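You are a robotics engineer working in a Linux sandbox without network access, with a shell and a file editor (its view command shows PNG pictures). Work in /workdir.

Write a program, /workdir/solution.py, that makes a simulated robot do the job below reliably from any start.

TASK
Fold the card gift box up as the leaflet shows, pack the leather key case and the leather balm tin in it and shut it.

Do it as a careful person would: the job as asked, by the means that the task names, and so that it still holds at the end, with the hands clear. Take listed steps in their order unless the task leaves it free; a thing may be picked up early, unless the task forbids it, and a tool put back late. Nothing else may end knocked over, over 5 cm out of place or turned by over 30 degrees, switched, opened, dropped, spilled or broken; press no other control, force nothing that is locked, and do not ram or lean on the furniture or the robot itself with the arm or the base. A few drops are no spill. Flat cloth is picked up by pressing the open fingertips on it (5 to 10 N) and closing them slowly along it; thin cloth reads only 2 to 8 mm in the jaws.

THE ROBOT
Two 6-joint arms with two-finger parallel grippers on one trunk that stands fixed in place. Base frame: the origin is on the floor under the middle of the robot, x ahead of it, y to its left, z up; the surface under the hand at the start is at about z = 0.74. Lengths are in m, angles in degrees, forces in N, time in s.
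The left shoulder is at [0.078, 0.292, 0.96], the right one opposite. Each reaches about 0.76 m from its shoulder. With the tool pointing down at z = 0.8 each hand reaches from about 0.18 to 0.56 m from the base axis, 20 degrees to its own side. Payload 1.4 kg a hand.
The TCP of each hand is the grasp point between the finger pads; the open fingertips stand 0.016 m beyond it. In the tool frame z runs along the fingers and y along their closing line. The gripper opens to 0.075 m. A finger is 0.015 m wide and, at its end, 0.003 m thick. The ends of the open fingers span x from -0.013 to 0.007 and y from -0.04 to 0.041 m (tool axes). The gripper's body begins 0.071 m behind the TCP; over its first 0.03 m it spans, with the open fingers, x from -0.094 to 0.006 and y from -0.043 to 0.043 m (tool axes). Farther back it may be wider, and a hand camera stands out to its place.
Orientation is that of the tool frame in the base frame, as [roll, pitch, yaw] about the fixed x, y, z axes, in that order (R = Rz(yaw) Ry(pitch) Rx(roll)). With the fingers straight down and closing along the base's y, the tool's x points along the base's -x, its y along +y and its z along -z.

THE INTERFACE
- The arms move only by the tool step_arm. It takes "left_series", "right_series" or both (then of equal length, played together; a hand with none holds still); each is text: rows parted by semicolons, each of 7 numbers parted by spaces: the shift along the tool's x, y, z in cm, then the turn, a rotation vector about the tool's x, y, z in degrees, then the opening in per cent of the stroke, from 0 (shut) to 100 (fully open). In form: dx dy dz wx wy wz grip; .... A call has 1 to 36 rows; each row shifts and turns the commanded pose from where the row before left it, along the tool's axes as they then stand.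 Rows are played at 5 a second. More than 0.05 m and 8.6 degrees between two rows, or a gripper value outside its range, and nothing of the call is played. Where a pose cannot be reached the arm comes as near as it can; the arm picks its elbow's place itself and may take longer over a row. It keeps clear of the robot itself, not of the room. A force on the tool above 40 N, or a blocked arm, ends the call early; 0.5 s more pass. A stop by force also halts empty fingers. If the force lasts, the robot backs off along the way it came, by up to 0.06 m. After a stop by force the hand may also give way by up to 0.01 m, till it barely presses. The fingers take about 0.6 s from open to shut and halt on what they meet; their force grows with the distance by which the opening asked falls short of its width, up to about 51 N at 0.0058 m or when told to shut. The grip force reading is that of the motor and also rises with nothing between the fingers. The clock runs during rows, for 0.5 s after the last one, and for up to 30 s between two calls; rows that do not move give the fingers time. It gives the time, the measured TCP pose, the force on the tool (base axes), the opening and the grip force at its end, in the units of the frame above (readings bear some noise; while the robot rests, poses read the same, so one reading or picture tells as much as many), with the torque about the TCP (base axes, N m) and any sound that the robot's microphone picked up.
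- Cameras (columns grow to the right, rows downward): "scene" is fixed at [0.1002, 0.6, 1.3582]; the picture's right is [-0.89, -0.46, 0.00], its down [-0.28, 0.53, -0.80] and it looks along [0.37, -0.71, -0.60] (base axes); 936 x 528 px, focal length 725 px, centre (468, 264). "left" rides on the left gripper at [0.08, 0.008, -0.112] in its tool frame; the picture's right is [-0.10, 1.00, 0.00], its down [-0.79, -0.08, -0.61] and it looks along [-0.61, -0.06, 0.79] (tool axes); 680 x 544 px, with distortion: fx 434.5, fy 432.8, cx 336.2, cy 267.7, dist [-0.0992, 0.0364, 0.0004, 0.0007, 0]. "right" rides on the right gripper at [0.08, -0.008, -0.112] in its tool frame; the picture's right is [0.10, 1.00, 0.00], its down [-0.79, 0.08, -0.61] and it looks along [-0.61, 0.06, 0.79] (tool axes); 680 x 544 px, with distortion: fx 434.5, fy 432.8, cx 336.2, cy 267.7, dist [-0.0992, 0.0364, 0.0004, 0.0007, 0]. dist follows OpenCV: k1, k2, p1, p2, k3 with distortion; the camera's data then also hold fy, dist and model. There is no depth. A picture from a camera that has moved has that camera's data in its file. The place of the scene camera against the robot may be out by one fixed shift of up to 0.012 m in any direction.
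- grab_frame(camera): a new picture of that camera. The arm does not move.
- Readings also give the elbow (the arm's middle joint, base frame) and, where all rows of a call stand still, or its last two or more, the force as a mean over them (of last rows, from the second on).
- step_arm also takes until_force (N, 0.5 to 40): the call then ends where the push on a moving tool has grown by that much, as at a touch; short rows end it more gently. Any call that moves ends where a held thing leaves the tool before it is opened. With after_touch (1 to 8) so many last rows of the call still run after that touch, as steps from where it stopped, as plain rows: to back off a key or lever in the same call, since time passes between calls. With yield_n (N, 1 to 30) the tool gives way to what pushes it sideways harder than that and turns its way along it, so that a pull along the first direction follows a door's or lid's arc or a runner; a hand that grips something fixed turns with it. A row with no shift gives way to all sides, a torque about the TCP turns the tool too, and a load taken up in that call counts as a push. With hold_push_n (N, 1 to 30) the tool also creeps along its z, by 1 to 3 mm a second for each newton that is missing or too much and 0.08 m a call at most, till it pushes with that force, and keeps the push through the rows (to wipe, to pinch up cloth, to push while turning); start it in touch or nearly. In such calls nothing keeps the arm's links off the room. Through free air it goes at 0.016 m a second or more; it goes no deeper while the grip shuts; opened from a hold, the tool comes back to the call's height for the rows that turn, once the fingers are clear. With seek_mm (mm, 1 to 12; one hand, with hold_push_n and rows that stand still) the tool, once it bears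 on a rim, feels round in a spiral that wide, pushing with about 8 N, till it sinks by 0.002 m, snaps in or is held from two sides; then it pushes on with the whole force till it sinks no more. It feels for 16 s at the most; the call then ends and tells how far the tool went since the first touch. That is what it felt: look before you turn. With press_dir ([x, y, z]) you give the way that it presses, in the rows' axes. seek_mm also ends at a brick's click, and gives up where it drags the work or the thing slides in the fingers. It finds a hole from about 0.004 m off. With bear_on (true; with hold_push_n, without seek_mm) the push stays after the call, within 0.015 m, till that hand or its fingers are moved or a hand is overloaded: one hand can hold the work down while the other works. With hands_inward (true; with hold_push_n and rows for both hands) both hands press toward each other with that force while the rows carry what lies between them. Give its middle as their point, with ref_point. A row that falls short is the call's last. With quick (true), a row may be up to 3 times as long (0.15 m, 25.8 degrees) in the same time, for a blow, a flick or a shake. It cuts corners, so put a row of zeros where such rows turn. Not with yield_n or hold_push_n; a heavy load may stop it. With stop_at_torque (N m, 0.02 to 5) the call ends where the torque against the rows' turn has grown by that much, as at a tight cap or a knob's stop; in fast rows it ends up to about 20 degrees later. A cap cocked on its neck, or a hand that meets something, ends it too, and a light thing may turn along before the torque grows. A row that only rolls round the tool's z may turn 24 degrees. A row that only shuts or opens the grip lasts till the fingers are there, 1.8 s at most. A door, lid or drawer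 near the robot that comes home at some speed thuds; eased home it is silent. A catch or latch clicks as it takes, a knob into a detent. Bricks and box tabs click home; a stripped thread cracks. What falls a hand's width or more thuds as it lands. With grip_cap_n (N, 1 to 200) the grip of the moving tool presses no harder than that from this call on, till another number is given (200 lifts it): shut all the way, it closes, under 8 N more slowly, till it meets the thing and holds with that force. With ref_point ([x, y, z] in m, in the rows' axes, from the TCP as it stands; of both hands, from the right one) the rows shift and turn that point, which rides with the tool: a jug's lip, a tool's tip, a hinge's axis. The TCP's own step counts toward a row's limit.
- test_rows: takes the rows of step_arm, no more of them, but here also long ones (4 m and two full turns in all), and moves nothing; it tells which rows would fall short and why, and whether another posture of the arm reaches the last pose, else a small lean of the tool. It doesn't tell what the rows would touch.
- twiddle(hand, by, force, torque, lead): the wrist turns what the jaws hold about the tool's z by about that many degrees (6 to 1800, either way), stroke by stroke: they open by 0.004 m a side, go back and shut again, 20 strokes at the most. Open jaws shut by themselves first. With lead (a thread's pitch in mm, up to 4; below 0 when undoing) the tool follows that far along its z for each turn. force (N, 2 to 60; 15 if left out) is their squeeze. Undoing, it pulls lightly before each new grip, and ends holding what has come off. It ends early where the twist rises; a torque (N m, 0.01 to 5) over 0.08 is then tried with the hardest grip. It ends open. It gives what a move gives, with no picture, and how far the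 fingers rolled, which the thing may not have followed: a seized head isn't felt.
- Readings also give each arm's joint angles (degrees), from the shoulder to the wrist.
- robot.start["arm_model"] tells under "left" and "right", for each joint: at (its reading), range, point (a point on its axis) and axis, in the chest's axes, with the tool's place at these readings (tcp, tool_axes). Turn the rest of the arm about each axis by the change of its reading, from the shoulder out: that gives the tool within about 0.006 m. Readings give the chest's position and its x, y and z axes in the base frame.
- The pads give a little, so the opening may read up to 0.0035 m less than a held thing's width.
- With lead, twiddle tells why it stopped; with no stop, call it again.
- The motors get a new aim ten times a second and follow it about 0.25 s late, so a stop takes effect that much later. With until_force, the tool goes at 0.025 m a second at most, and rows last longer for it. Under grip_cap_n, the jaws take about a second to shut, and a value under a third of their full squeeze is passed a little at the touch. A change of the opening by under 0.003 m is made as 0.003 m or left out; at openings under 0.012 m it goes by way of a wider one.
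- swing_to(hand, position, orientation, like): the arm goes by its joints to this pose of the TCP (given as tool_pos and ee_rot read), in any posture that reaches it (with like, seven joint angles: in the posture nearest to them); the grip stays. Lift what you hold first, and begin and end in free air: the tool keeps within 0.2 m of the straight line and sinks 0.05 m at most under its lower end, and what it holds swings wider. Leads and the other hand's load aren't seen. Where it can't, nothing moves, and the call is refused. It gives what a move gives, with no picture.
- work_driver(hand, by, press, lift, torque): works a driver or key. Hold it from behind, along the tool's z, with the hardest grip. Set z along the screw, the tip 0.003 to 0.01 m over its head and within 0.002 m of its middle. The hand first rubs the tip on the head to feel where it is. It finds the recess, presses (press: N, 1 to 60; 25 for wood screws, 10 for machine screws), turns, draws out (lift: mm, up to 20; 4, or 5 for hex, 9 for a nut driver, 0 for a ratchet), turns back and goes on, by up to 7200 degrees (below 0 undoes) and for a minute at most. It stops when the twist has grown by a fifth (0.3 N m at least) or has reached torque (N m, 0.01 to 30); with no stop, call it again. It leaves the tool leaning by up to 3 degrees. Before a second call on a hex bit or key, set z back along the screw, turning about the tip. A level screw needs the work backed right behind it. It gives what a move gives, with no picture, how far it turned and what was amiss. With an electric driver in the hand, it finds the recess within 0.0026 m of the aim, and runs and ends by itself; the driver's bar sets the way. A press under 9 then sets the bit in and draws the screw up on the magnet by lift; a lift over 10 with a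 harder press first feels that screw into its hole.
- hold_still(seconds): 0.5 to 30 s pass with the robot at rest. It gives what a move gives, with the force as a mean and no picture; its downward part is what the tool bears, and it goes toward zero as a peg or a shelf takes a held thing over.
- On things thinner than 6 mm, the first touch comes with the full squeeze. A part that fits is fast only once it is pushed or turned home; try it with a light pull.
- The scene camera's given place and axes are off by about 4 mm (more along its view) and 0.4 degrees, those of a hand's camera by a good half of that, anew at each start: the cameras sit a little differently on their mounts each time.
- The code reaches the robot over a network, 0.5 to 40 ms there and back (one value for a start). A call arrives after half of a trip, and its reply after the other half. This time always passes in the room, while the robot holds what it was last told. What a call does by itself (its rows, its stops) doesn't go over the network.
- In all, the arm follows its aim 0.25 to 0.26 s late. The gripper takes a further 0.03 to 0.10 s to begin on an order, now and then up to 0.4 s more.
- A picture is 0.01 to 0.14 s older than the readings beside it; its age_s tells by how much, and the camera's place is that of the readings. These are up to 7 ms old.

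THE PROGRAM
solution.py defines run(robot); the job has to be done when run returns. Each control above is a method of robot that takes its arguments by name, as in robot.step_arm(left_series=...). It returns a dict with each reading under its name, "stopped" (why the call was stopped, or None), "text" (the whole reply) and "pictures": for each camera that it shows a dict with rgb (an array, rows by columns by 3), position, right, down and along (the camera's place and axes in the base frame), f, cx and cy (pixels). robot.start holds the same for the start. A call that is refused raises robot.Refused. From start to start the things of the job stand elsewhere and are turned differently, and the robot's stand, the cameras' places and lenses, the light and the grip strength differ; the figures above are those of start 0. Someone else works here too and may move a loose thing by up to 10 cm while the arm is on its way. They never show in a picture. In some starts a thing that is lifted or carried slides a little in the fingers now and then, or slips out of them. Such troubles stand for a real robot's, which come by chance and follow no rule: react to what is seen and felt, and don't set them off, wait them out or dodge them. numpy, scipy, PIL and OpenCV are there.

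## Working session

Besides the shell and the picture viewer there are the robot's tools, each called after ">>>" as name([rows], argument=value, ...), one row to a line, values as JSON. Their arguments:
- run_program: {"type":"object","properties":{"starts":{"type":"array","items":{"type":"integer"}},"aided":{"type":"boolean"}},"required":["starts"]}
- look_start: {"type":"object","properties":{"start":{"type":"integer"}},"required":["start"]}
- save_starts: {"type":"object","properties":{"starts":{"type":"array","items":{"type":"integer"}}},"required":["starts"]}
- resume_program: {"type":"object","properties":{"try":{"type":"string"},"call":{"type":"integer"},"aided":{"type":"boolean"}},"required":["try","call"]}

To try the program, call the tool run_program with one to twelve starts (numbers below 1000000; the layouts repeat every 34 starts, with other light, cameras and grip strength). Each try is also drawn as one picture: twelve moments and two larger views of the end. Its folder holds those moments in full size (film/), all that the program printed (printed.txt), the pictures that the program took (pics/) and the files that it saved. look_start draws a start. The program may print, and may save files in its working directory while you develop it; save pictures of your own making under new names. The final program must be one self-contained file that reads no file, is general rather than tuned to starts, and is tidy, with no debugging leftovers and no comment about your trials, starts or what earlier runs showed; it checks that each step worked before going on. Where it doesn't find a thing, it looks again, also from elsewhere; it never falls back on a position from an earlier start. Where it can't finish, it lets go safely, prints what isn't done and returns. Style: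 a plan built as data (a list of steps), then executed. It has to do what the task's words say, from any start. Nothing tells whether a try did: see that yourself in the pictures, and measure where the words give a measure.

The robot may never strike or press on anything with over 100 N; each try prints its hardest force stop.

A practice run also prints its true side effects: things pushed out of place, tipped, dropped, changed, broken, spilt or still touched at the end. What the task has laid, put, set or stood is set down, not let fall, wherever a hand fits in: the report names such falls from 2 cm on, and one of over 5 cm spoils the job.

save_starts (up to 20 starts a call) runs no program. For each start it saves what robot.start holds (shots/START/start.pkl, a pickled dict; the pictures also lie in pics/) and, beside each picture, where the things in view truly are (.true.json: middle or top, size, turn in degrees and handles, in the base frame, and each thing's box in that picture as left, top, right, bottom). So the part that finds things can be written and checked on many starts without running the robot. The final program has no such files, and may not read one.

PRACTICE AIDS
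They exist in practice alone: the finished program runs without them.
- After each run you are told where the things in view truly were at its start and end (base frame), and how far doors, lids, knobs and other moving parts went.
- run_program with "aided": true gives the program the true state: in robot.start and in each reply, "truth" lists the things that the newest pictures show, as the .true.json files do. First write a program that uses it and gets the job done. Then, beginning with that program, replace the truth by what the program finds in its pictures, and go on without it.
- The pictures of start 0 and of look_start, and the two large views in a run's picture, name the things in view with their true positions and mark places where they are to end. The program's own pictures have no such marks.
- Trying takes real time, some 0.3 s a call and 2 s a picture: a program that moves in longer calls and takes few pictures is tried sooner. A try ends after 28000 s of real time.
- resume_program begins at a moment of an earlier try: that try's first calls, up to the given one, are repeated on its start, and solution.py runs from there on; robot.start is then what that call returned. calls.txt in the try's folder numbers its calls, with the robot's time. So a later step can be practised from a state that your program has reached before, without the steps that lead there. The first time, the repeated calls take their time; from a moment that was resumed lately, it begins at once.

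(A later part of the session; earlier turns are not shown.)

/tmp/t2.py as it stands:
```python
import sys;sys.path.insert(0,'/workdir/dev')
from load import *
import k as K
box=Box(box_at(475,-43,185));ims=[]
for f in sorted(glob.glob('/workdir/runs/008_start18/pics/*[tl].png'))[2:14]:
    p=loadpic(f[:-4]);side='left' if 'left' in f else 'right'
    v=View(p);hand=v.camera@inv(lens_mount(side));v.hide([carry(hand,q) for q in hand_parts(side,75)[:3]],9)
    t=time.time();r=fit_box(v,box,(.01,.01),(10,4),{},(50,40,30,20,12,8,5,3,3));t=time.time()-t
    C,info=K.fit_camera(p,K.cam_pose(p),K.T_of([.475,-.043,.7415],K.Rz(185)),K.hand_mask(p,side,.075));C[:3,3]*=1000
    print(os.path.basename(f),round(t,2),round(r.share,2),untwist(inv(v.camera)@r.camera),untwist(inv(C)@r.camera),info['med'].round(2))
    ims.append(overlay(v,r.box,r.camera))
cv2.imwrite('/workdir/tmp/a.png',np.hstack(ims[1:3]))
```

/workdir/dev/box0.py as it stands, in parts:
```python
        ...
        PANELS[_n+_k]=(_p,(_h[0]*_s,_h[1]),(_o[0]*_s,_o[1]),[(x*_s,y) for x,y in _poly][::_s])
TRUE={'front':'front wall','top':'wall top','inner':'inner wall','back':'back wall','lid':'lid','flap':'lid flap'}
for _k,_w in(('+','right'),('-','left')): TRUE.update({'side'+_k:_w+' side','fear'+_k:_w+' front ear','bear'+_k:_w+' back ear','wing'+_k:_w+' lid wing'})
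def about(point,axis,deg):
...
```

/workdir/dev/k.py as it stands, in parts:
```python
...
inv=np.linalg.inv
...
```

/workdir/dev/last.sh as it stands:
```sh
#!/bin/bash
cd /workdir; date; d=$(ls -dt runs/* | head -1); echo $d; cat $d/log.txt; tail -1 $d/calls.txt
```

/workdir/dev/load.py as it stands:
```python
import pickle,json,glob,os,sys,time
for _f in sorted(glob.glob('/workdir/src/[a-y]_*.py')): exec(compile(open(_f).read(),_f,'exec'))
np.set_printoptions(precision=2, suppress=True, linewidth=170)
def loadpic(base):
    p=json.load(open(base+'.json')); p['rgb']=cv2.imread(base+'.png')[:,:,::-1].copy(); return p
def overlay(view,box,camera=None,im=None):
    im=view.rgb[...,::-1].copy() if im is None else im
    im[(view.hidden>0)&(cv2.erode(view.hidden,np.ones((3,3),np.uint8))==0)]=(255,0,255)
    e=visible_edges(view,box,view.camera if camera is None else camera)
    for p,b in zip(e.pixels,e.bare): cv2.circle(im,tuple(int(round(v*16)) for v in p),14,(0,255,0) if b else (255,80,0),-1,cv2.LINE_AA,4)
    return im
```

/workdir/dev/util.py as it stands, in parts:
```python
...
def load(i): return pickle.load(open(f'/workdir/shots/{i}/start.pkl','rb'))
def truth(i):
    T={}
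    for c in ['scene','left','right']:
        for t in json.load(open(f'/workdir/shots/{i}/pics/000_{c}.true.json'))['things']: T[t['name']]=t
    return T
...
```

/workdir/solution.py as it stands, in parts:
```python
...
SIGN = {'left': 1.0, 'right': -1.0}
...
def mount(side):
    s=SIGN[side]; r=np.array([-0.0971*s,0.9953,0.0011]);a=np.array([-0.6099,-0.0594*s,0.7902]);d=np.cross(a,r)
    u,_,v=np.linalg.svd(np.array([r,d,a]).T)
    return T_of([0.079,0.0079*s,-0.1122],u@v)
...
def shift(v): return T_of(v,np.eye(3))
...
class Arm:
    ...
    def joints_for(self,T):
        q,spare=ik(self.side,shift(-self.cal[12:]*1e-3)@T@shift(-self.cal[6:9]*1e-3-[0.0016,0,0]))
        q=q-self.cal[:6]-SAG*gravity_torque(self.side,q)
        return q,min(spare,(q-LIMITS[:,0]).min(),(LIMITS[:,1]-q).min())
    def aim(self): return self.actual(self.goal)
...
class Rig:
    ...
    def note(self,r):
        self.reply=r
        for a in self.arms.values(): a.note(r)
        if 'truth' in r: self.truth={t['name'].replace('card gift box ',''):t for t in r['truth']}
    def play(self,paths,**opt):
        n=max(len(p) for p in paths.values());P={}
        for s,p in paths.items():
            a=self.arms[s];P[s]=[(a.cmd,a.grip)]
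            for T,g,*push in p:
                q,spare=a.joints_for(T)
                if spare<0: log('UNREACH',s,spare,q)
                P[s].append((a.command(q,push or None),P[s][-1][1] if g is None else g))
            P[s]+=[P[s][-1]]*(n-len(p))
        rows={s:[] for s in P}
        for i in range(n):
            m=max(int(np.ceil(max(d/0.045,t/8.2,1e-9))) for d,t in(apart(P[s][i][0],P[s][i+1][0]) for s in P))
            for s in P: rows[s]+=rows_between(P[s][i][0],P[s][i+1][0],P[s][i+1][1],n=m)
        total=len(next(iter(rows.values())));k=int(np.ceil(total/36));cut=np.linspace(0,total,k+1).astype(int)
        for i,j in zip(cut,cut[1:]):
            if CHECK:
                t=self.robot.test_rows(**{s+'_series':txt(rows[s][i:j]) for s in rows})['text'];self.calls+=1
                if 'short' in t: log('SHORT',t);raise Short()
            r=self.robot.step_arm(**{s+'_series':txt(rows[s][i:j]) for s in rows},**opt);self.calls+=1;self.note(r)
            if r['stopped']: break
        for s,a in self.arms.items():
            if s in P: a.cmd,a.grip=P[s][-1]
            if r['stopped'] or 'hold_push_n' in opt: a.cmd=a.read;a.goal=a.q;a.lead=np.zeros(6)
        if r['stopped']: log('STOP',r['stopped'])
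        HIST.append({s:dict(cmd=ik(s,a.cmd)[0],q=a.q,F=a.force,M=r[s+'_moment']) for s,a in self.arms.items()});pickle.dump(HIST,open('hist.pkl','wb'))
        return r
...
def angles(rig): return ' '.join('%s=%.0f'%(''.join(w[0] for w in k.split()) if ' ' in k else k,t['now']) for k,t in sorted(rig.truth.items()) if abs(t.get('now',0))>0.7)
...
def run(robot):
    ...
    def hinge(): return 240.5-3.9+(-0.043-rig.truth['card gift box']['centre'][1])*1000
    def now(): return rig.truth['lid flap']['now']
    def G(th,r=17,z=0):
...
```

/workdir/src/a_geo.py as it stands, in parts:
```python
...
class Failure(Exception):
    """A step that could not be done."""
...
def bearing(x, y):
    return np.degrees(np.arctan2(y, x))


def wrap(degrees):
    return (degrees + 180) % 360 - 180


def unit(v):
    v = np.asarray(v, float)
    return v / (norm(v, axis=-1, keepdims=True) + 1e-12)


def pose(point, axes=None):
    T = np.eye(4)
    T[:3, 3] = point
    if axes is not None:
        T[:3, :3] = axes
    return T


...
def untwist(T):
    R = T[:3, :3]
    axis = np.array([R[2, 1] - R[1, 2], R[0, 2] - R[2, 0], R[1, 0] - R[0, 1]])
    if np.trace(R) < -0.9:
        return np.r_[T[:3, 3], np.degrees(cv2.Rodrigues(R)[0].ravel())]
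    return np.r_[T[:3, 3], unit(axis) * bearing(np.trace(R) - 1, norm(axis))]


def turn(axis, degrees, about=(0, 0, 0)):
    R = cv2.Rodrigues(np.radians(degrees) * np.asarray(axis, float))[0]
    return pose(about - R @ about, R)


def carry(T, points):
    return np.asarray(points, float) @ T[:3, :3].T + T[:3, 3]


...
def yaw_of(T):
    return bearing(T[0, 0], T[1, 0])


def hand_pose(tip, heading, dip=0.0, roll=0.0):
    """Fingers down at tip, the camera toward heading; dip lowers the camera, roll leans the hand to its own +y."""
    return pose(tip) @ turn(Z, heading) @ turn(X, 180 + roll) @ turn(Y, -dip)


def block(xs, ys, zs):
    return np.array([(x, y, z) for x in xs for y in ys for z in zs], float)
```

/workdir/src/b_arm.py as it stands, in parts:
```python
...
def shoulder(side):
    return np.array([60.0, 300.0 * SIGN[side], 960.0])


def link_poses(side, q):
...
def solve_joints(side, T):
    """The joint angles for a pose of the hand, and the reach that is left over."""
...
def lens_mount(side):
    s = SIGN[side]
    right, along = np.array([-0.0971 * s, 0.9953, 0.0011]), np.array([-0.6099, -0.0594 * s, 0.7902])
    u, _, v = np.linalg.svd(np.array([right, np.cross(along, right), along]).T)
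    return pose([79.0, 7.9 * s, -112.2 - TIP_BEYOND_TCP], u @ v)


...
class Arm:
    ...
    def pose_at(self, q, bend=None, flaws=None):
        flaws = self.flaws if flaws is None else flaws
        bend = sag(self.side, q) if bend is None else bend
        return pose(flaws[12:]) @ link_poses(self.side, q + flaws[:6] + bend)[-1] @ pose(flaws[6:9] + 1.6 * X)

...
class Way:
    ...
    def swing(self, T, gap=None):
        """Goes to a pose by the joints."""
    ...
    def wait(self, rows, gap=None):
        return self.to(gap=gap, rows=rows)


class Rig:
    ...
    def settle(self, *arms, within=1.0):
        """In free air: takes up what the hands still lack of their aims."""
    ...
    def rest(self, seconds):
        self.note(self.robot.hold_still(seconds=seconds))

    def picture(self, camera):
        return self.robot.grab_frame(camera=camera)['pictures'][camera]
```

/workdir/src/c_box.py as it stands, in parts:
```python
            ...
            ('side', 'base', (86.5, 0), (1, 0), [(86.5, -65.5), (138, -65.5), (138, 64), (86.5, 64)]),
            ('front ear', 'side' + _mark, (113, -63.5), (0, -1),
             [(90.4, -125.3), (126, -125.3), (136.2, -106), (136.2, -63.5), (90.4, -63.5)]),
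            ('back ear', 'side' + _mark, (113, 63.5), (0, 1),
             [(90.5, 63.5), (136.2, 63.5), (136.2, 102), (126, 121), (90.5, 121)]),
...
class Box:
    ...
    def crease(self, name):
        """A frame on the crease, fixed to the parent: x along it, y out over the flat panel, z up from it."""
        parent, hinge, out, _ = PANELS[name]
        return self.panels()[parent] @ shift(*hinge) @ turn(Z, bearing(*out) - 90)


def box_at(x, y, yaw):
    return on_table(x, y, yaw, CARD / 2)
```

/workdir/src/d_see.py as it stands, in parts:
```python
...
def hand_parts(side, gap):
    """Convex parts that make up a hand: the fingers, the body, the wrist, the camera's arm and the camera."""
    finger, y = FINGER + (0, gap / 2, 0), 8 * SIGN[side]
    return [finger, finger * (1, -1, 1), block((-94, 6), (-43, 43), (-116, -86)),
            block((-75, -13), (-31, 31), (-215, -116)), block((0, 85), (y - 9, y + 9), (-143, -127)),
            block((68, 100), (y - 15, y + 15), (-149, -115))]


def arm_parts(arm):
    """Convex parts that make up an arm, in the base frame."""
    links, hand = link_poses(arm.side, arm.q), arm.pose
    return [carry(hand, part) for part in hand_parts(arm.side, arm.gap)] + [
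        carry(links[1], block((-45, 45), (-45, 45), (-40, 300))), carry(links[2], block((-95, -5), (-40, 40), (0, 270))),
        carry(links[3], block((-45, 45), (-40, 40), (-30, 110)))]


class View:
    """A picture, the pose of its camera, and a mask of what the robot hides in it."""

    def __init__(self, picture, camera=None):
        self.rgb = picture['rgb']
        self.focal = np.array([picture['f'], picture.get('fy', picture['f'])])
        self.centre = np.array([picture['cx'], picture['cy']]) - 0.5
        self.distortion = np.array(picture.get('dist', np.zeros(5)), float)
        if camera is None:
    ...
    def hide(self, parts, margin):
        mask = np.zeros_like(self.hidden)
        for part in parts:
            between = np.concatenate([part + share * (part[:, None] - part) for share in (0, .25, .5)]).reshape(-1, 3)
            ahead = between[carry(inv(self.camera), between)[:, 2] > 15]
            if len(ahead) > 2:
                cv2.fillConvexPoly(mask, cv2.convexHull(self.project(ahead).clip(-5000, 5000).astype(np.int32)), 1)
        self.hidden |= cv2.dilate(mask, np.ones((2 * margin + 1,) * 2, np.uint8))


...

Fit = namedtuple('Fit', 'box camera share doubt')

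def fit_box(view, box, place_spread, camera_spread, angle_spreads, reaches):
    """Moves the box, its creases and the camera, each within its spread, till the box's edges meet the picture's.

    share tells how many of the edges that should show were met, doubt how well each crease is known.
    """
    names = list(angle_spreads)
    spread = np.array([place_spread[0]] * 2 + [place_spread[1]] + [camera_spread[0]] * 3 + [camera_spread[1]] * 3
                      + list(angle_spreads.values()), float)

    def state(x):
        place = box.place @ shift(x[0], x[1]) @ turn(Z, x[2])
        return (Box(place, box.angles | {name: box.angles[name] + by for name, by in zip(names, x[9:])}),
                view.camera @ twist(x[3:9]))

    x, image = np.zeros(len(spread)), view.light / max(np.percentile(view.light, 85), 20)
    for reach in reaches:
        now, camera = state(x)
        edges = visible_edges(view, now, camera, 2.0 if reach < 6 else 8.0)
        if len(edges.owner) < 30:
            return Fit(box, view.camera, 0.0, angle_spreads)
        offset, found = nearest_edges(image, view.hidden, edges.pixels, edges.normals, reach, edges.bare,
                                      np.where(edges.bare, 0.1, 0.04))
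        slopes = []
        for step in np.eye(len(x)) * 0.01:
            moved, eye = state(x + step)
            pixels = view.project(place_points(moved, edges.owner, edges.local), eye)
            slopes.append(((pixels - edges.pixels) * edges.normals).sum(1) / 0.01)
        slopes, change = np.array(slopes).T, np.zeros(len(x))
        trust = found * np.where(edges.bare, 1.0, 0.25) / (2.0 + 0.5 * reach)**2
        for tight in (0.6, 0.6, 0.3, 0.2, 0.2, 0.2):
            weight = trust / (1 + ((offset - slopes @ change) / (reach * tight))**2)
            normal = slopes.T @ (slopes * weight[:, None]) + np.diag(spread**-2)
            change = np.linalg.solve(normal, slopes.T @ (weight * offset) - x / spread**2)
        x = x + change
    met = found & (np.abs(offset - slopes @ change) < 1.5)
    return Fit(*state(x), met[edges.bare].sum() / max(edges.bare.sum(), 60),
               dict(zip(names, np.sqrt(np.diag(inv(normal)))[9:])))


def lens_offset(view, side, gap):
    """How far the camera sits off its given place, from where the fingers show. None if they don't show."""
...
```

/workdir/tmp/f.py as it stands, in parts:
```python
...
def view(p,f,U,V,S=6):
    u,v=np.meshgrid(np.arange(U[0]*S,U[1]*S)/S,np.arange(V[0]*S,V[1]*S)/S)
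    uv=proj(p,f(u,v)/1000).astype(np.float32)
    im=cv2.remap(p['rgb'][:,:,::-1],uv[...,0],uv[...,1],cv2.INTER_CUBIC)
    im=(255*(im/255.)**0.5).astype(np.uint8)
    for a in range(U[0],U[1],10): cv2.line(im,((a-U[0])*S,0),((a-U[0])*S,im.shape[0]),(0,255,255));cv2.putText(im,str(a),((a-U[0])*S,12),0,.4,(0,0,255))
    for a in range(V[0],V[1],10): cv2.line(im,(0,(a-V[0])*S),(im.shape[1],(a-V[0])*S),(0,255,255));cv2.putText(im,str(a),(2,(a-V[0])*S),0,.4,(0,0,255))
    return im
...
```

```bash
cd /workdir; python3 - <<'E'
import re
s=open('src/d_see.py').read()
s=s.replace("/ (2.0 + 0.5 * reach)**2","/ (0.4 * reach)**2")
s=s.replace("Fit = namedtuple('Fit', 'box camera share doubt')","Fit = namedtuple('Fit', 'box camera share scatter')")
s=s.replace("share tells how many of the edges that should show were met, doubt how well each crease is known.","share tells how many of the edges that should show were met; scatter is the covariance of\n    the box's place (3), the camera's (6) and the creases.")
s=s.replace("return Fit(box, view.camera, 0.0, angle_spreads)","return Fit(box, view.camera, 0.0, np.diag(spread**2))")
s=s.replace(""" / max(edges.bare.sum(), 60),
               dict(zip(names, np.sqrt(np.diag(inv(normal)))[9:])))"""," / max(edges.bare.sum(), 60), inv(normal))")
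open('src/d_see.py','w').write(s)
E
sed -i 's/(10,4),{}/(15,5),{}/; s/info\[.med.\].round(2))/np.sqrt(np.diag(r.scatter))[3:9].round(2))/' /tmp/t2.py; python3 /tmp/t2.py
```

```text
009_left.png 0.06 0.98 [-8.9658  7.6326  0.8855  0.3939  3.0962 -0.7167] [ 0.0157 -0.5065 -0.1571 -0.0768 -0.011  -0.062 ] [0.89 0.75 0.45 0.13 0.14 0.06]
012_left.png 0.06 0.95 [-14.1104   1.7465   8.1477  -1.2256   2.9105  -2.3798] [ 1.7425  2.2932  0.7016  0.6739 -0.5262  0.0283] [0.99 1.21 0.48 0.34 0.26 0.08]
016_left.png 0.07 0.91 [-13.7372   3.837   -1.3209  -1.7564   3.0007  -2.1289] [-0.6822 -0.7816  0.8484 -0.0932  0.0835  0.0444] [0.51 0.53 0.64 0.07 0.09 0.07]
019_left.png 0.07 0.98 [ 0.2401 -5.39   -1.4511 -1.7695 -0.2189 -2.129 ] [ 0.1287 -0.2421  0.0388 -0.0345 -0.053   0.0235] [0.35 0.76 0.33 0.15 0.07 0.06]
023_left.png 0.07 0.92 [-2.2396 -3.3322 -5.4555 -0.1142  0.4294 -4.4611] [ 1.3863 -1.5611  0.711  -0.243  -0.2548  0.0687] [0.63 0.6  0.33 0.1  0.12 0.05]
026_left.png 0.07 1.0 [ 2.7922  1.8444 -5.776   0.6657 -0.6604 -3.3452] [ 0.6919  0.0555  0.1579  0.0227 -0.1236 -0.0103] [1.06 0.66 0.36 0.11 0.17 0.04]
029_left.png 0.09 0.99 [ 4.5316  5.1504 -6.8338  0.9529 -0.9882 -2.2633] [ 0.7695 -0.0186  0.0412 -0.0133 -0.1649  0.0049] [0.94 0.61 0.18 0.12 0.18 0.08]
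033_left.png 0.07 0.99 [ 0.9903  4.4144  0.0585  1.1918  0.2342 -3.8981] [ 0.0545 -0.0264  0.3019 -0.0099 -0.0166 -0.0301] [0.89 0.41 0.45 0.11 0.19 0.07]
042_right.png 0.06 0.92 [-0.2864  9.8289 -3.6083  1.9151 -0.8716 -0.0231] [ 0.4751  0.3808  0.0827  0.0968 -0.1167 -0.0303] [0.86 1.03 0.3  0.24 0.19 0.07]
046_right.png 0.07 0.89 [ 1.4411  4.927  -1.6121  1.4708 -0.2135 -0.8944] [ 0.0804 -0.1758  0.0757 -0.0066 -0.0164 -0.0118] [0.57 0.37 0.29 0.06 0.08 0.09]
049_right.png 0.07 0.97 [ 5.3658  5.2679  0.0315  0.554  -1.4747 -1.1286] [ 0.2867 -0.4776 -0.0769 -0.0627 -0.0653 -0.0507] [0.71 0.44 0.18 0.07 0.12 0.09]
053_right.png 0.07 0.99 [ 7.8004  3.1019 -2.7775 -0.2531 -1.544  -0.8528] [-0.2094 -0.0755 -0.2474  0.0052  0.0443 -0.0143] [0.45 0.84 0.36 0.12 0.08 0.06]
```

View /workdir/tmp/a.png

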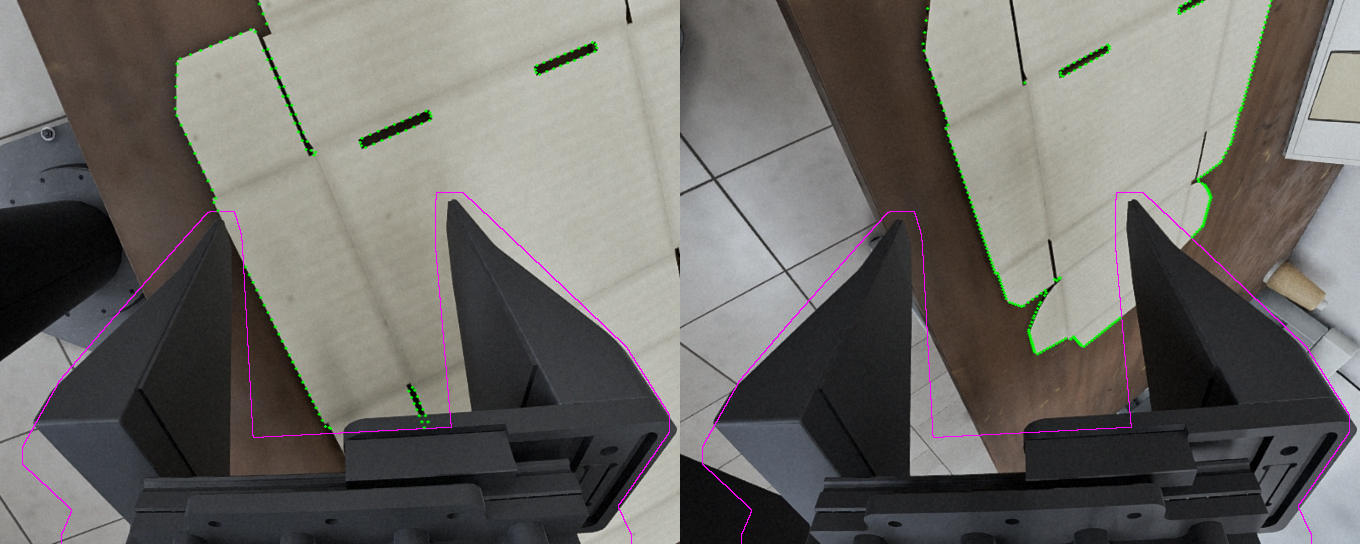

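```bash
cd /workdir/src && python3 - <<'E'
s=open('d_see.py').read()
s=s.replace("""def arm_parts(arm):
    \"\"\"Convex parts that make up an arm, in the base frame.\"\"\"
    links, hand = link_poses(arm.side, arm.q), arm.pose
    return [carry(hand, part) for part in hand_parts(arm.side, arm.gap)] + [""","""def arm_parts(side, hand, gap):
    \"\"\"Convex parts that make up an arm, in the base frame.\"\"\"
    links = link_poses(side, solve_joints(side, hand)[0])
    return [carry(hand, part) for part in hand_parts(side, gap)] + [""")
s=s.replace("""            between = np.concatenate([part + share * (part[:, None] - part) for share in (0, .25, .5)]).reshape(-1, 3)
            ahead = between[carry(inv(self.camera), between)[:, 2] > 15]
""","""            points = filled(part)
            ahead = points[carry(inv(self.camera), points)[:, 2] > 15]
""")
s=s.replace("""class View:""","""def filled(part):
    \"\"\"A convex part's corners and points between them.\"\"\"
    first, second = np.triu_indices(len(part), 1)
    return np.vstack([part] + [part[first] + share * (part[second] - part[first]) for share in (.25, .5, .75)])


class View:""")
open('d_see.py','w').write(s)
E
cat > f_job.py <<'E'
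# ---------------------------------------------------------------- the workplace

PLATE = (np.array([-100, -470, 850]), np.array([130, 470, 895]))      # under the robot's shoulders
LEAFLET_LEAN = 30.0
FAR_SEARCH, NEAR_SEARCH = (50, 40, 30, 20, 12, 8, 5, 3, 3), (20, 12, 8, 5, 3, 3)


def fit_flaws(arms, sights, place):
    """Finds the arms' flaws and the blank's place from the hand cameras' fits to the flat blank."""
    def placed(x):
        return place @ shift(x[-3], x[-2]) @ turn(Z, x[-1])

    def misses(x):
        parts = []
        for arm, q, bend, camera, whiten in sights:
            flaws = x[15 * arms.index(arm):][:15]
            parts.append(whiten @ untwist(inv(placed(x) @ camera) @ arm.pose_at(q, bend, flaws) @ arm.mount(flaws)))
        return np.r_[np.ravel(parts), x / np.r_[np.tile(FLAW_SPREAD, len(arms)), PLACE_SPREAD]]

    x = np.zeros(15 * len(arms) + 3)
    miss = misses(x)
    slopes = np.array([(misses(step) - miss) / 1e-3 for step in np.eye(len(x)) * 1e-3]).T
    for round_ in range(6):
        weight = np.ones(len(miss)) if round_ < 2 else 1 / np.sqrt(1 + (miss / 2.5)**2)
        x = x - np.linalg.lstsq(slopes * weight[:, None], miss * weight, rcond=None)[0]
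        miss = misses(x)
    for i, arm in enumerate(arms):
        arm.flaws = x[15 * i:][:15]
    return placed(x), np.sqrt(np.mean(miss[:-len(x)]**2))


PLACE_SPREAD = np.array([15, 15, 3.0])


class Bench:
    """The robot at its table, with what it knows of the things on it."""

    def __init__(self, robot):
        self.rig = Rig(robot)
        self.left, self.right = self.rig.left, self.rig.right
        self.box = None
        self.leaflet_x, self.table_x = None, None

    def other(self, arm):
        return self.right if arm is self.left else self.left

    def room(self, arm, T, gap=STROKE):
        """How much room, in mm or degrees, a pose leaves to the arm's limits, the robot, the table and the leaflet."""
        margin = arm.joints_for(T)[1]
        if margin < 0:
            return margin
        parts = arm_parts(arm.side, T, gap)
        points = np.vstack([filled(part) for part in parts[2:6]] + parts[:2] + parts[7:])
        plate = norm(np.maximum(np.maximum(PLATE[0] - points, points - PLATE[1]), 0), axis=1).min() - 20
        leaflet = ((self.leaflet_x - points[:, 0]) * cos(LEAFLET_LEAN)
                   + (points[:, 2] - TABLE) * sin(LEAFLET_LEAN)).min() - 10
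        return min(2 * margin, plate, leaflet, np.vstack(parts[2:])[:, 2].min() - TABLE - 6)

    def choose(self, arm, options, poses_for, enough=12.0):
        """The first option whose poses leave enough room, else the one that leaves the most."""
        best, most = None, -np.inf
        for option in options:
            least = np.inf
            for T in poses_for(option):
                least = min(least, self.room(arm, T))
                if least <= most:
                    break
            if least > most:
                best, most = option, least
            if most >= enough:
                break
        if most < 0:
            raise Failure('the %s hand cannot reach there' % arm.side)
        return best

    def park(self, *arms):
        self.rig.play(*[self.travel(arm, hand_pose((230, 450 * SIGN[arm.side], 950), 180 + 40 * SIGN[arm.side]))
                        for arm in arms])

    def travel(self, arm, T, gap=None, above=110.0):
        """A way that rises, swings over what stands on the table and comes down on T."""
        way = Way(arm)
        start = way.last.pose
        if start[2, 3] < TABLE + above:
            way.by((0, 0, TABLE + above - start[2, 3]), push=(0, 0, 0))
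        return way.swing(shift(z=max(TABLE + above - T[2, 3], 0)) @ T, gap).to(T)

    def view(self, arm):
        view = View(self.rig.picture(arm.side), arm.pose @ arm.mount())
        own = hand_parts(arm.side, arm.gap)[:3] + [block((9,), (-62, 62), (-105, -80))]
        view.hide([carry(arm.pose, part) for part in own], 12)
        other = self.other(arm)
        view.hide(arm_parts(other.side, other.pose, other.gap), 15)
        return view

    def survey_poses(self, arm, count=8):
        """Poses as unlike as can be from which the hand's camera sees the blank."""
        rng, middle, found = np.random.default_rng(1), carry(self.box.place, (0, 30, 0)), []
        home = bearing(*(shoulder(arm.side) - middle)[:2])
        for _ in range(1500):
            T = hand_pose((0, 0, 0), home + rng.uniform(-110, 110), rng.uniform(-30, 35), rng.uniform(-35, 35))
            sight = carry(T, (0, 0, 0)) + T[:3, :3] @ (-0.4, 0, 0.92)
            if sight[2] > -0.55:
                continue
            T = shift(z=TABLE + rng.uniform(85, 140)) @ T
            eye = (T @ lens_mount(arm.side))[:3, 3]
            spot = eye + sight * (TABLE - eye[2]) / sight[2]
            T = shift(*(middle - spot)[:2] + rng.uniform(-60, 60, 2)) @ T
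            if self.room(arm, T) > 25:
                found.append(T)
            if len(found) == 50:
                break
        if len(found) < count:
            raise Failure('the %s hand cannot look at the blank' % arm.side)
        joints = np.array([arm.joints_for(T)[0] for T in found])
        scaled, picks = joints / joints.std(0), [int(joints[:, 5].argmin())]
        while len(picks) < count:
            picks.append(int(norm(scaled[:, None] - scaled[picks], axis=2).min(1).argmax()))
        return [found[i] for i in sorted(picks, key=lambda i: joints[i, 5])]

    def calibrate(self):
        """Looks at the flat blank from many sides, to learn where the hands truly are."""
        sights, model_doubt = [], np.diag([0.5] * 3 + [0.1] * 3)**2
        for arm in (self.left, self.right):
            pictures = []
            for T in self.survey_poses(arm):
                self.rig.play(Way(arm).swing(T, STROKE).wait(2))
                view = self.view(arm)
                pictures.append(view.rgb)
                fit = fit_box(view, self.box, (0.01, 0.01), (15, 5), {}, FAR_SEARCH)
                if fit.share > 0.7:
                    whiten = inv(np.linalg.cholesky(fit.scatter[3:9, 3:9] + model_doubt))
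                    sights.append((arm, arm.q, arm.bend, inv(self.box.place) @ fit.camera, whiten))
            view.rgb = np.percentile(pictures, 85, axis=0)
            lens = lens_offset(view, arm.side, arm.gap)
            arm.lens = np.zeros(3) if lens is None else lens
            self.park(arm)
        place, self.calibration_miss = fit_flaws([self.left, self.right], sights, self.box.place)
        self.box = Box(place)
        for arm in (self.left, self.right):
            arm.aim = arm.aim._replace(pose=arm.pose_at(arm.goal))

    def look(self, arm, creases=None, spread=(8, 3)):
        """Finds the box, and the named creases within their spreads, in a hand's picture."""
        fit = fit_box(self.view(arm), self.box, spread, (0.7, 0.2), creases or {}, FAR_SEARCH[2:])
        self.box = fit.box
        return fit


E
cat > g_fold.py <<'E'
# ---------------------------------------------------------------- the job

SPRING_BACK = 0.62      # a crease keeps this share of the angle at which it was held
SQUEEZE = 200           # the grip cap that sets no limit


def reach_of(name):
    """How far a panel stands out from its crease."""
    panel = PANELS['inner' if name == 'top' else name]
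    return ((np.array(panel.outline) - PANELS[name].hinge) @ PANELS[name].out).max() - (2.9 if name == 'top' else 0)


class Job(Bench):

    def fingertip_pose(self, arm, *points):
        """A way to stand the hand on each of the points, as upright as the reach allows."""
        home = bearing(*(shoulder(arm.side) - np.mean(points, 0))[:2])
        return self.choose(arm, [(home + by, dip) for dip in (0, 12, 24, 36) for by in (0, 25, -25, 50, -50)],
                           lambda how: [hand_pose(point, *how) for point in points])

    def slide(self, goal, spots):
        """Presses a fingertip of each hand on the card, at spots of the box, and slides it toward goal."""
        start, ways, grips = self.box.place, {}, {}
        for arm, spot in spots.items():
            points = [carry(place, (*spot, CARD / 2)) for place in (start, goal)]
            heading, dip = self.fingertip_pose(arm, *points)
            grips[arm] = (np.array([*spot, CARD / 2 + 5 * sin(dip)]), heading, dip)

        def standing(arm, place, lift=0.0):
            spot, heading, dip = grips[arm]
            return hand_pose(carry(place, spot) + lift * Z, heading, dip)

        self.rig.play(*[self.travel(arm, standing(arm, start, 8), 0) for arm in spots])
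        self.rig.settle(*spots, within=2)
        middle = np.mean([grips[arm][0] for arm in spots], 0)
        spin = wrap(yaw_of(goal) - yaw_of(start))
        run = carry(goal, middle) - carry(start, middle)
        rows = int(max(norm(run) / 12, abs(spin) / 4, 3))
        places = [pose(run * share) @ turn(Z, spin * share, carry(start, middle)) @ start
                  for share in np.linspace(0, 1, rows + 1)]
        for arm in spots:
            way = ways[arm] = Way(arm).to(standing(arm, start), step=4).to(push=-9 * Z, rows=2).wait(1)
            for before, place in zip(places, places[1:]):
                T = standing(arm, place)
                way.add(T, push=2.5 * unit((T - standing(arm, before))[:3, 3]) - 9 * Z)
            way.to(push=-3 * Z, rows=3).to(push=0 * Z).by(30 * Z, step=10)
        self.rig.play(*ways.values())
        self.box = Box(goal, self.box.angles)

    def crease_grip(self, arm, name, peak):
        """How a hand can work a crease: its heading and dip, and the place along the crease."""
        frame, length = self.box.crease(name), reach_of(name)
        side_places = (0, 25, -25) if name.startswith('side') else (0,)

        def poses(how):
            return [at_crease(frame, how, 0, length - 33, 0), at_crease(frame, how, 42, 25, 22),
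                    by_faces(frame, how, 90), by_faces(frame, how, peak)]

        return self.choose(arm, [(heading, dip, along) for dip in (10, 20, 0, -10, 30, -20) for along in side_places
                                 for heading in (0, 180)], poses)

    def prise(self, arm, name, how):
        """Pins the parent with one finger and rolls the panel's edge up with the other."""
        frame, length, angle = self.box.crease(name), reach_of(name), self.box.angles[name]
        down, inward = -frame[:3, 2], -frame[:3, 1]
        back = min(STROKE - 8 - length * cos(angle), 20)

        def rolled(roll, gap, back, lift=0.0, force=1.0):
            T = at_crease(frame, how, roll, -back + (gap / 2 + 1) * cos(roll), (gap / 2 + 1) * sin(roll) + lift)
            pinned = carry(frame, (how[2], -back, 0)) - T[:3, 3]
            push = force * (22 * down + 3 * inward)
            return T, np.r_[push, np.cross(pinned + 12 * -inward * (roll < 0), push)]

        self.rig.play(Way(arm).to(rolled(-2.3, STROKE, back, 25)[0], STROKE).to(rolled(-2.3, STROKE, back, 6)[0], step=8))
        self.rig.settle(arm)
        T, push = rolled(-2.3, STROKE, back)
        self.rig.play(Way(arm).to(T, step=4).to(push=push, rows=3).wait(2))
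        T, push = rolled(-2.3, back + length * cos(angle), back)
        self.rig.play(Way(arm).to(T, 0, push, rows=3).wait(3), grip_cap_n=13)
        note('pinched', arm)
        back = np.clip(arm.gap - length * cos(angle), 5, 25)
        way, first = Way(arm), back
        for bent in np.linspace(angle, 62, 9)[1:]:
            back = first * np.clip(1 - (bent - angle) / (62 - angle), 0, 1) + 1
            out, up = back + length * cos(bent), length * sin(bent)
            gap = np.hypot(out, up) - 1
            T, push = rolled(min(bearing(out, up), 44), gap, back)
            way.add(T, max(gap - 3, 0), push)
        self.rig.play(way.wait(2), grip_cap_n=24)
        note('prised', arm)
        held = arm.gap
        self.rig.play(Way(arm).to(gap=STROKE, push=(0, 0, 0), rows=2).by(35 * -down + 10 * -inward), grip_cap_n=SQUEEZE)
        self.box.angles[name] = 30.0
        return held

    def overbend(self, arm, name, how, rest):
        """Takes a raised panel by its faces and holds it so far over that it springs back to rest."""
        frame, length, angle = self.box.crease(name), reach_of(name), self.box.angles[name]
        down, peak = -frame[:3, 2], rest / SPRING_BACK
        inner = length * cos(angle) + 8 - STROKE
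        self.rig.play(Way(arm).to(at_crease(frame, how, 0, inner + STROKE / 2, 50), STROKE)
                      .to(at_crease(frame, how, 0, inner + STROKE / 2, 6), step=12))
        way = Way(arm)
        for gap in np.arange(STROKE - 8, -8, -8).clip(0):
            way.add(at_crease(frame, how, 0, max(inner + STROKE - gap, 0) * 0 + gap / 2 + inner * gap / STROKE, 6), gap, 4 * down)
        self.rig.play(way.wait(3))
        note('gripped', arm)
        grip = np.clip(carry(inv(frame), arm.pose[:3, 3])[2], 4, 30)
        way = Way(arm)
        for bent in np.linspace(90, peak, int((peak - 90) / 6) + 2)[1:]:
            way.add(by_faces(frame, how, bent, grip), push=6 * down)
        self.rig.play(way.wait(2))
        note('bent', arm)
        self.rig.rest(5)
        way = Way(arm)
        for bent in np.linspace(peak, rest, int((peak - rest) / 6) + 2)[1:]:
            way.add(by_faces(frame, how, bent, grip), push=2 * down)
        way.wait(1).to(gap=40, push=(0, 0, 0), rows=3).to(by_faces(frame, how, rest, 85))
        self.rig.play(way)
        self.box.angles[name] = rest
        note('released', arm)


def at_crease(frame, how, roll, out, up):
    """The hand with its fingers across a crease, rolled about it; up counts from the card's top."""
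    heading, dip, along = how
    return frame @ shift(along, out, up + CARD / 2 + 5 * sin(abs(dip))) @ turn(X, roll) @ hand_pose((0, 0, 0), heading, dip)


def by_faces(frame, how, angle, grip=17.0):
    """The hand that holds a panel by its faces, with the fingertips at grip from the crease."""
    heading, dip, along = how
    return frame @ turn(X, angle - 90) @ hand_pose((along, 0, grip), heading, dip)


E
cat > z_dev.py <<'E'
# ================================================================ development only
import pickle, sys, os, time, traceback
np.set_printoptions(precision=1, suppress=True, linewidth=200)
LOG=open('log.txt','w')
def log(*a): print(*a,file=LOG,flush=True)
TRUE={'front':'front wall','top':'wall top','inner':'inner wall','back':'back wall','lid':'lid','flap':'lid flap'}
for _k,_w in(('+','right'),('-','left')): TRUE.update({'side'+_k:_w+' side','front ear'+_k:_w+' front ear','back ear'+_k:_w+' back ear','wing'+_k:_w+' lid wing'})
SHORT={n:(''.join(w[0] for w in n.split())+n[-1] if ' ' in n else n[0]+n[-1] if n[-1] in '+-' else n[:2]) for n in TRUE}
class Spy:
    def __init__(s,robot):
        s.robot=robot;s.calls=0;s.truth={};s.start=robot.start;s.Refused=robot.Refused;s.take(robot.start);s.stamp=time.time();s.t=0
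    def take(s,r):
        if 'truth' in r:
            s.fresh={t['name'].replace('card gift box ',''):t for t in r['truth']};s.truth.update(s.fresh)
        s.t=r.get('t',getattr(s,'t',0))
    def __getattr__(s,n):
        def f(**k):
            r=getattr(s.robot,n)(**k);s.calls+=1;s.take(r)
            if n=='step_arm':
                if r['stopped']: log('   STOP',s.calls,r['stopped'])
                for line in r['text'].split('\n'):
                    if any(w in line.lower() for w in('click','thud','sound','short','crack','left the')): log('   TEXT',s.calls,line[:200])
            return r
        return f
def true_box(spy):
    T=spy.truth;b=T['card gift box'];P=[np.array(b['centre'][:2])*1000];Q=[(0,0)];ang=[b['yaw']]
    for n in('side+','side-','front','back'):
        t=spy.fresh.get(TRUE[n])
        if t: P.append(np.array(t['pivot'][:2])*1000);Q.append(PANELS[n].hinge)
    P,Q=np.array(P),np.array(Q,float);p,q=P-P.mean(0),Q-Q.mean(0)
    yaw=bearing((p*q).sum()+3000*cos(b['yaw']),(q[:,0]*p[:,1]-q[:,1]*p[:,0]).sum()+3000*sin(b['yaw']))
    c=P.mean(0)-turn(Z,yaw)[:2,:2]@Q.mean(0)
    return Box(box_at(*c,yaw),{n:T[t]['now'] for n,t in TRUE.items() if t in T})
def show(box,names=None): return '%.1f %.1f %.1f '%(*box.place[:2,3],yaw_of(box.place)%360)+' '.join('%s=%.0f'%(SHORT[n],a) for n,a in box.angles.items() if abs(a)>0.7 and(names is None or n in names))
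def note(tag,*arms):
    spy=JOB.rig.robot;t=true_box(spy) if spy.truth else JOB.box;B=inv(t.place);b=spy.truth.get('card gift box',{})
    log(' ',spy.calls,tag,*['%s tip%s aim%s F%s g%.1f'%(a.side[0],carry(B,a.pose[:3,3]),carry(B,a.aim.pose[:3,3]),B[:3,:3]@a.force,a.gap) for a in arms],'|',show(t),'tilt%s'%b['tilt'] if b.get('tilt') else '')
class Dev(Job):
    use_truth=True
    def view(self,arm):
        v=Job.view(self,arm);spy=self.rig.robot
        if spy.truth:
            os.makedirs('views',exist_ok=True);t=true_box(spy)
            pickle.dump(dict(view={k:x for k,x in v.__dict__.items() if k!='light'},true=(t.place,t.angles),prior=(self.box.place,dict(self.box.angles)) if self.box else None,fresh=list(spy.fresh)),open('views/%03d.pkl'%spy.calls,'wb'))
        return v
    def look(self,arm,creases=None,**k):
        fit=Job.look(self,arm,creases,**k);spy=self.rig.robot
        log(' ',spy.calls,'look',arm.side[0],'%.2f'%fit.share,show(self.box,creases or()),*(['| true',show(true_box(spy),creases or())] if spy.truth else []))
        if self.use_truth: self.box=true_box(spy)
        return fit
    def choose(self,arm,options,poses_for,**k):
        o=Job.choose(self,arm,options,poses_for,**k);log('   chose',arm.side[0],np.round(o,0) if not callable(o) else o,'room %.0f'%min(self.room(arm,T) for T in poses_for(o)));return o
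def save(tag):
    spy=JOB.rig.robot;JOB.rig.robot=None
    def plain(o):
        if isinstance(o,Arm): return('ARM',o.side)
        if isinstance(o,Box): return('BOX',o.place,o.angles)
        return o
    d=dict(arms={s:dict(a.__dict__,aim=tuple(a.aim)) for s,a in JOB.rig.arms.items()},job={k:plain(v) for k,v in JOB.__dict__.items() if k!='rig'},calls=spy.calls,truth=spy.truth)
    pickle.dump(d,open('state_%d.pkl'%spy.calls,'wb'));JOB.rig.robot=spy;log('SAVED',tag,spy.calls,'t=%.0f'%spy.t)
def begin(robot,run_dir=None,call=None):
    global JOB
    spy=Spy(robot);JOB=Dev(spy)
    if run_dir:
        d=pickle.load(open('/workdir/runs/%s/state_%d.pkl'%(run_dir,call),'rb'))
        for s,a in d['arms'].items(): JOB.rig.arms[s].__dict__.update(a,aim=Aim(*a['aim']))
        for k,v in d['job'].items():
            if isinstance(v,tuple) and len(v) and isinstance(v[0],str): v=JOB.rig.arms[v[1]] if v[0]=='ARM' else Box(v[1],v[2]) if v[0]=='BOX' else v
            setattr(JOB,k,v)
        spy.calls=d['calls'];spy.truth=d['truth']|spy.truth
        if not hasattr(spy,'fresh'): spy.fresh={}
    return JOB
def run(robot):
    try: experiment(robot)
    except Exception: log(traceback.format_exc())
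E
cat > /workdir/dev/mk.sh <<'E'
#!/bin/bash
cd /workdir; cat src/[a-y]_*.py src/z_dev.py "$@" > solution.py; python3 -m py_compile solution.py
E
cat > /workdir/dev/x1.py <<'E'
PLACE_SPREAD=np.array([.05,.05,.02])
def experiment(robot):
    j=begin(robot);spy=j.rig.robot;L,R=j.left,j.right
    j.box=true_box(spy);j.leaflet_x=j.box.place[0,3]+200
    j.park(L,R);j.rig.picture('scene');j.box=true_box(spy);j.calibrate();log(j.calibration_miss,L.flaws,R.flaws,L.lens,R.lens);save('cal')
    j.slide(box_at(400,-20,150),{L:(0,-40),R:(0,160)});note('slid',L,R)
    j.park(L);how=j.crease_grip(R,'side+',146)
    j.rig.play(j.travel(R,at_crease(j.box.crease('side+'),how,0,15,70),STROKE).wait(1));j.look(R);save('slid')
    for name in('side+','side-'):
        how=j.crease_grip(R,name,146)
        j.rig.play(j.travel(R,at_crease(j.box.crease(name),how,0,15,70),STROKE).wait(1));j.look(R)
        j.prise(R,name,how)
        j.rig.play(Way(R).to(at_crease(j.box.crease(name),how,0,15,70),STROKE).wait(1));j.look(R,{name:20});save('prised')
        if j.box.angles[name]<20: return
        j.overbend(R,name,how,88);j.look(R,{name:15});save(name)
E
cd /workdir; dev/mk.sh dev/x1.py; cat > /tmp/t3.py <<'E'
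import sys;sys.path.insert(0,'/workdir/dev')
from load import *
class R: start=pickle.load(open('/workdir/shots/9/start.pkl','rb'))
j=Job(R);j.box=Box(box_at(448,-58,148));j.leaflet_x=648
for a in(j.left,j.right):
    t=time.time();P=j.survey_poses(a);print(time.time()-t,np.array([a.joints_for(T)[0] for T in P]).round(0))
j.box=Box(box_at(400,-20,150))
for n in('side+','side-'): t=time.time();print(j.crease_grip(j.right,n,146),time.time()-t)
print(j.crease_grip(j.left,'top',115))
for a in (j.left,j.right): print(j.room(a,hand_pose((230, 450 * SIGN[a.side], 950), 180 + 40 * SIGN[a.side])),a.joints_for(hand_pose((230, 450 * SIGN[a.side], 950), 180 + 40 * SIGN[a.side])))
E
python3 /tmp/t3.py
```

```text
0.1315455436706543 [[  54.   56.   54.   61.  102. -100.]
 [  39.   34.   91.   44.   72.  -94.]
 [  61.   27.  103.   24.  106.  -71.]
 [  23.   47.   66.   64.   56.  -67.]
 [  41.    4.  125.   22.   82.  -62.]
 [  57.   41.   68.   62.  115.   49.]
 [  32.   43.   82.   39.   61.   66.]
 [  54.   28.  112.    4.  104.   83.]]
0.0676414966583252 [[  35.   12.  125.   15.   97. -104.]
 [  -5.    3.  125.   47.   57.  -63.]
 [  16.   34.   80.   60.   65.  -53.]
 [  60.   41.   86.   56.  117.  -30.]
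 [  -1.   41.   90.   42.   57.   61.]
 [  34.   50.   61.   74.   85.   69.]
 [  41.    4.  123.   32.  105.   74.]
 [  23.   19.  119.   20.   72.   92.]]
(180, 10, 0) 0.004706144332885742
(0, 10, 0) 0.0036635398864746094
(180, 10, 0)
32.02406215614246 (array([-41.19,  -0.08, 107.74,  71.99,  90.  ,  -1.19]), np.float64(16.01203107807123))
32.02406215614246 (array([-41.19,  -0.08, 107.74,  71.99,  90.  ,  -1.19]), np.float64(16.01203107807123))
```

>>> run_program(starts=[9], aided=true)

```text
start 9: the program ran to its end; ended at 141 s after 75 calls; force stops 0; side effects: none; picture: runs/019_start9/film.png
truly, at the start (base frame, m): card gift box middle [0.448, -0.058, 0.741], turned 148.0 degrees; leather key case middle [0.567, 0.209, 0.75], turned -21.0 degrees; card gift box inside top [0.447, -0.059, 0.743], turned 148.0 degrees; leather balm tin middle [0.443, 0.249, 0.75], turned -82.0 degrees; card gift box lid flap middle [0.311, -0.28, 0.741], turned to 0.0 degrees (shut 90.0, open 0.0); card gift box left lid wing middle [0.438, -0.266, 0.741], turned to 0.0 degrees (shut 90.0, open 0.0); card gift box lid middle [0.354, -0.21, 0.741], turned to -0.0 degrees (shut 90.0, open 0.0); card gift box right lid wing middle [0.267, -0.16, 0.741], turned to 0.0 degrees (shut 90.0, open 0.0); card gift box back wall middle [0.4, -0.136, 0.741], turned to -0.0 degrees (shut 90.0, open 0.0); card gift box left back ear middle [0.495, -0.195, 0.741], turned to 0.0 degrees (shut 90.0, open 0.0); card gift box right back ear middle [0.305, -0.077, 0.741], turned to 0.0 degrees (shut 90.0, open 0.0)
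truly, at the end (base frame, m): card gift box middle [0.427, -0.035, 0.742], turned 145.0 degrees; leather key case middle [0.567, 0.209, 0.75], turned -21.0 degrees; card gift box inside top [0.426, -0.036, 0.743], turned 145.0 degrees; leather balm tin middle [0.443, 0.249, 0.75], turned -82.0 degrees; card gift box left side middle [0.517, -0.099, 0.75], turned to 19.5 degrees (shut 90.0, open 0.0); card gift box left back ear middle [0.464, -0.174, 0.75], turned to 0.2 degrees (shut 90.0, open 0.0); card gift box left front ear middle [0.571, -0.024, 0.75], turned to 0.2 degrees (shut 90.0, open 0.0); card gift box front wall middle [0.48, 0.04, 0.742], turned to 0.5 degrees (shut 90.0, open 0.0); card gift box back wall middle [0.373, -0.11, 0.742], turned to -0.2 degrees (shut 90.0, open 0.0); card gift box wall top middle [0.497, 0.064, 0.742], turned to -0.0 degrees (shut 90.0, open 0.0); card gift box inner wall middle [0.514, 0.087, 0.742], turned to -0.0 degrees (shut 90.0, open 0.0); card gift box left lid wing middle [0.403, -0.242, 0.742], turned to 0.3 degrees (shut 90.0, open 0.0); card gift box right side middle [0.353, 0.018, 0.767], turned to 80.3 degrees (shut 90.0, open 0.0); card gift box right back ear middle [0.299, -0.057, 0.767], turned to -1.0 degrees (shut 90.0, open 0.0); card gift box right front ear middle [0.406, 0.093, 0.767], turned to -1.0 degrees (shut 90.0, open 0.0); card gift box lid middle [0.323, -0.181, 0.742], turned to 0.0 degrees (shut 90.0, open 0.0)
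truly, parts that move: card gift box lid flap turns from 90 (shut) to 0 (open) degrees: 0 at the start, 0 to 0.3 on the way, 0.3 at the end; card gift box left lid wing turns from 90 (shut) to 0 (open) degrees: 0 at the start, 0 to 0.3 on the way, 0.3 at the end; card gift box lid turns from 90 (shut) to 0 (open) degrees: -0 at the start, -0.2 to -0 on the way, 0 at the end; card gift box right lid wing turns from 90 (shut) to 0 (open) degrees: 0 at the start, 0 to 0.1 on the way, 0.1 at the end; card gift box back wall turns from 90 (shut) to 0 (open) degrees: -0 at the start, -0.2 to 0.2 on the way, -0.2 at the end; card gift box left back ear turns from 90 (shut) to 0 (open) degrees: 0 at the start, 0 to 0.2 on the way, 0.2 at the end; card gift box right back ear turns from 90 (shut) to 0 (open) degrees: 0 at the start, -5.9 to 0.2 on the way, -1 at the end; card gift box right front ear turns from 90 (shut) to 0 (open) degrees: -0 at the start, -5.7 to -0 on the way, -1 at the end
```

```bash
/workdir/dev/last.sh
```

```text
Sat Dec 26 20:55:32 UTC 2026
runs/019_start9
1.1643790839957846 [ 0.3 -0.1 -0.7  4.8  0.9  1.7 -0.1 -0.1 -0.5  0.2 -0.   0.  16.2  4.6 -3.9] [-0.4 -0.3 -0.5  1.6 -0.4  2.4  0.5  0.3 -0.5  0.1  0.  -0.2  4.  -0.9 -1.7] [ 0.9 -1.2  0.3] [ 0.2  0.6 -2.2]
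SAVED cal 37 t=70
   chose l [142.  12.] room 53
   chose r [-156.    0.] room 76
   TEXT 38 left hand out of reach, approached as far as the arm can: row 20 (row 20: the arm would meet the other arm; short by 0.016 m and 2.0 degrees)
  42 slid l tip[ 40.7 -42.9 128.7] aim[ 35.5 -37.3  32.5] F[-8.6  0.6  0.2] g0.0 r tip[ 14.7 160.5  32.4] aim[ 15.4 161.7  31.5] F[-0.3 -0.1 -0.8] g0.0 | 427.0 -36.4 144.2  
   TEXT 43 left hand out of reach, approached as far as the arm can: row 19 (row 19: joint 4 at its end (1 is at the shoulder); short by 0.013 m and 2.0 degrees)
   chose r [180  10   0] room 16
  45 look r 0.01 397.7 -23.2 151.0  | true 427.0 -36.4 144.2 
SAVED slid 45 t=90
   chose r [180  10   0] room 16
  47 look r 0.99 425.0 -35.8 144.3  | true 427.0 -36.4 144.2 
  53 pinched r tip[106.1   2.9  -0.5] aim[103.1  -0.    1. ] F[ 3.6 -1.2 21.8] g68.3 | 425.0 -35.2 144.2  
  54 prised r tip[98.   2.7 14.8] aim[107.6  -0.6  20.8] F[ 0.8 -1.6 20.3] g47.2 | 429.0 -38.8 144.2 s+=20 
  57 look r 1.00 425.8 -38.0 144.3 s+=21 | true 427.4 -38.0 144.5 s+=20
SAVED prised 57 t=107
  59 gripped r tip[96.4  5.1 33.4] aim[101.9   2.7   8.4] F[ 1.   3.1 15.9] g4.3 | 440.0 -47.0 143.0 s+=81 
  60 bent r tip[64.7  5.3 21.9] aim[77.1  2.  18.5] F[1.3 6.  8.4] g3.1 | 439.0 -46.2 143.1 s+=137 fe+=-3 be+=-3 
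  62 released r tip[88.1  3.7 86.2] aim[88.9  4.1 84.9] F[-0.5  5.2 -1.7] g39.8 | 429.0 -34.8 144.2 s+=81 fe+=-1 be+=-1 
  63 look r 0.90 427.6 -34.6 144.2 s+=83 | true 429.0 -34.8 144.2 s+=81
SAVED side+ 63 t=123
   chose r [ 0 10  0] room 16
  65 look r 0.96 426.0 -34.8 144.1  | true 429.0 -34.8 144.2 
  71 pinched r tip[-100.4    0.9   -3.5] aim[-103.1   -0.1    1. ] F[-4.2 -2.8 20. ] g64.4 | 431.0 -36.0 144.0 s+=81 fe+=-1 be+=-1 
  72 prised r tip[-96.5   0.9  13.5] aim[-105.4    0.5   20.8] F[ 0.4  2.5 25.5] g48.4 | 428.4 -34.2 144.4 s+=80 fe+=-1 be+=-1 s-=46 
  75 look r 0.96 423.8 -35.1 144.4 s-=19 | true 426.8 -35.0 144.5 s-=20
SAVED prised 75 t=141
75 140.8 s grab_frame
```

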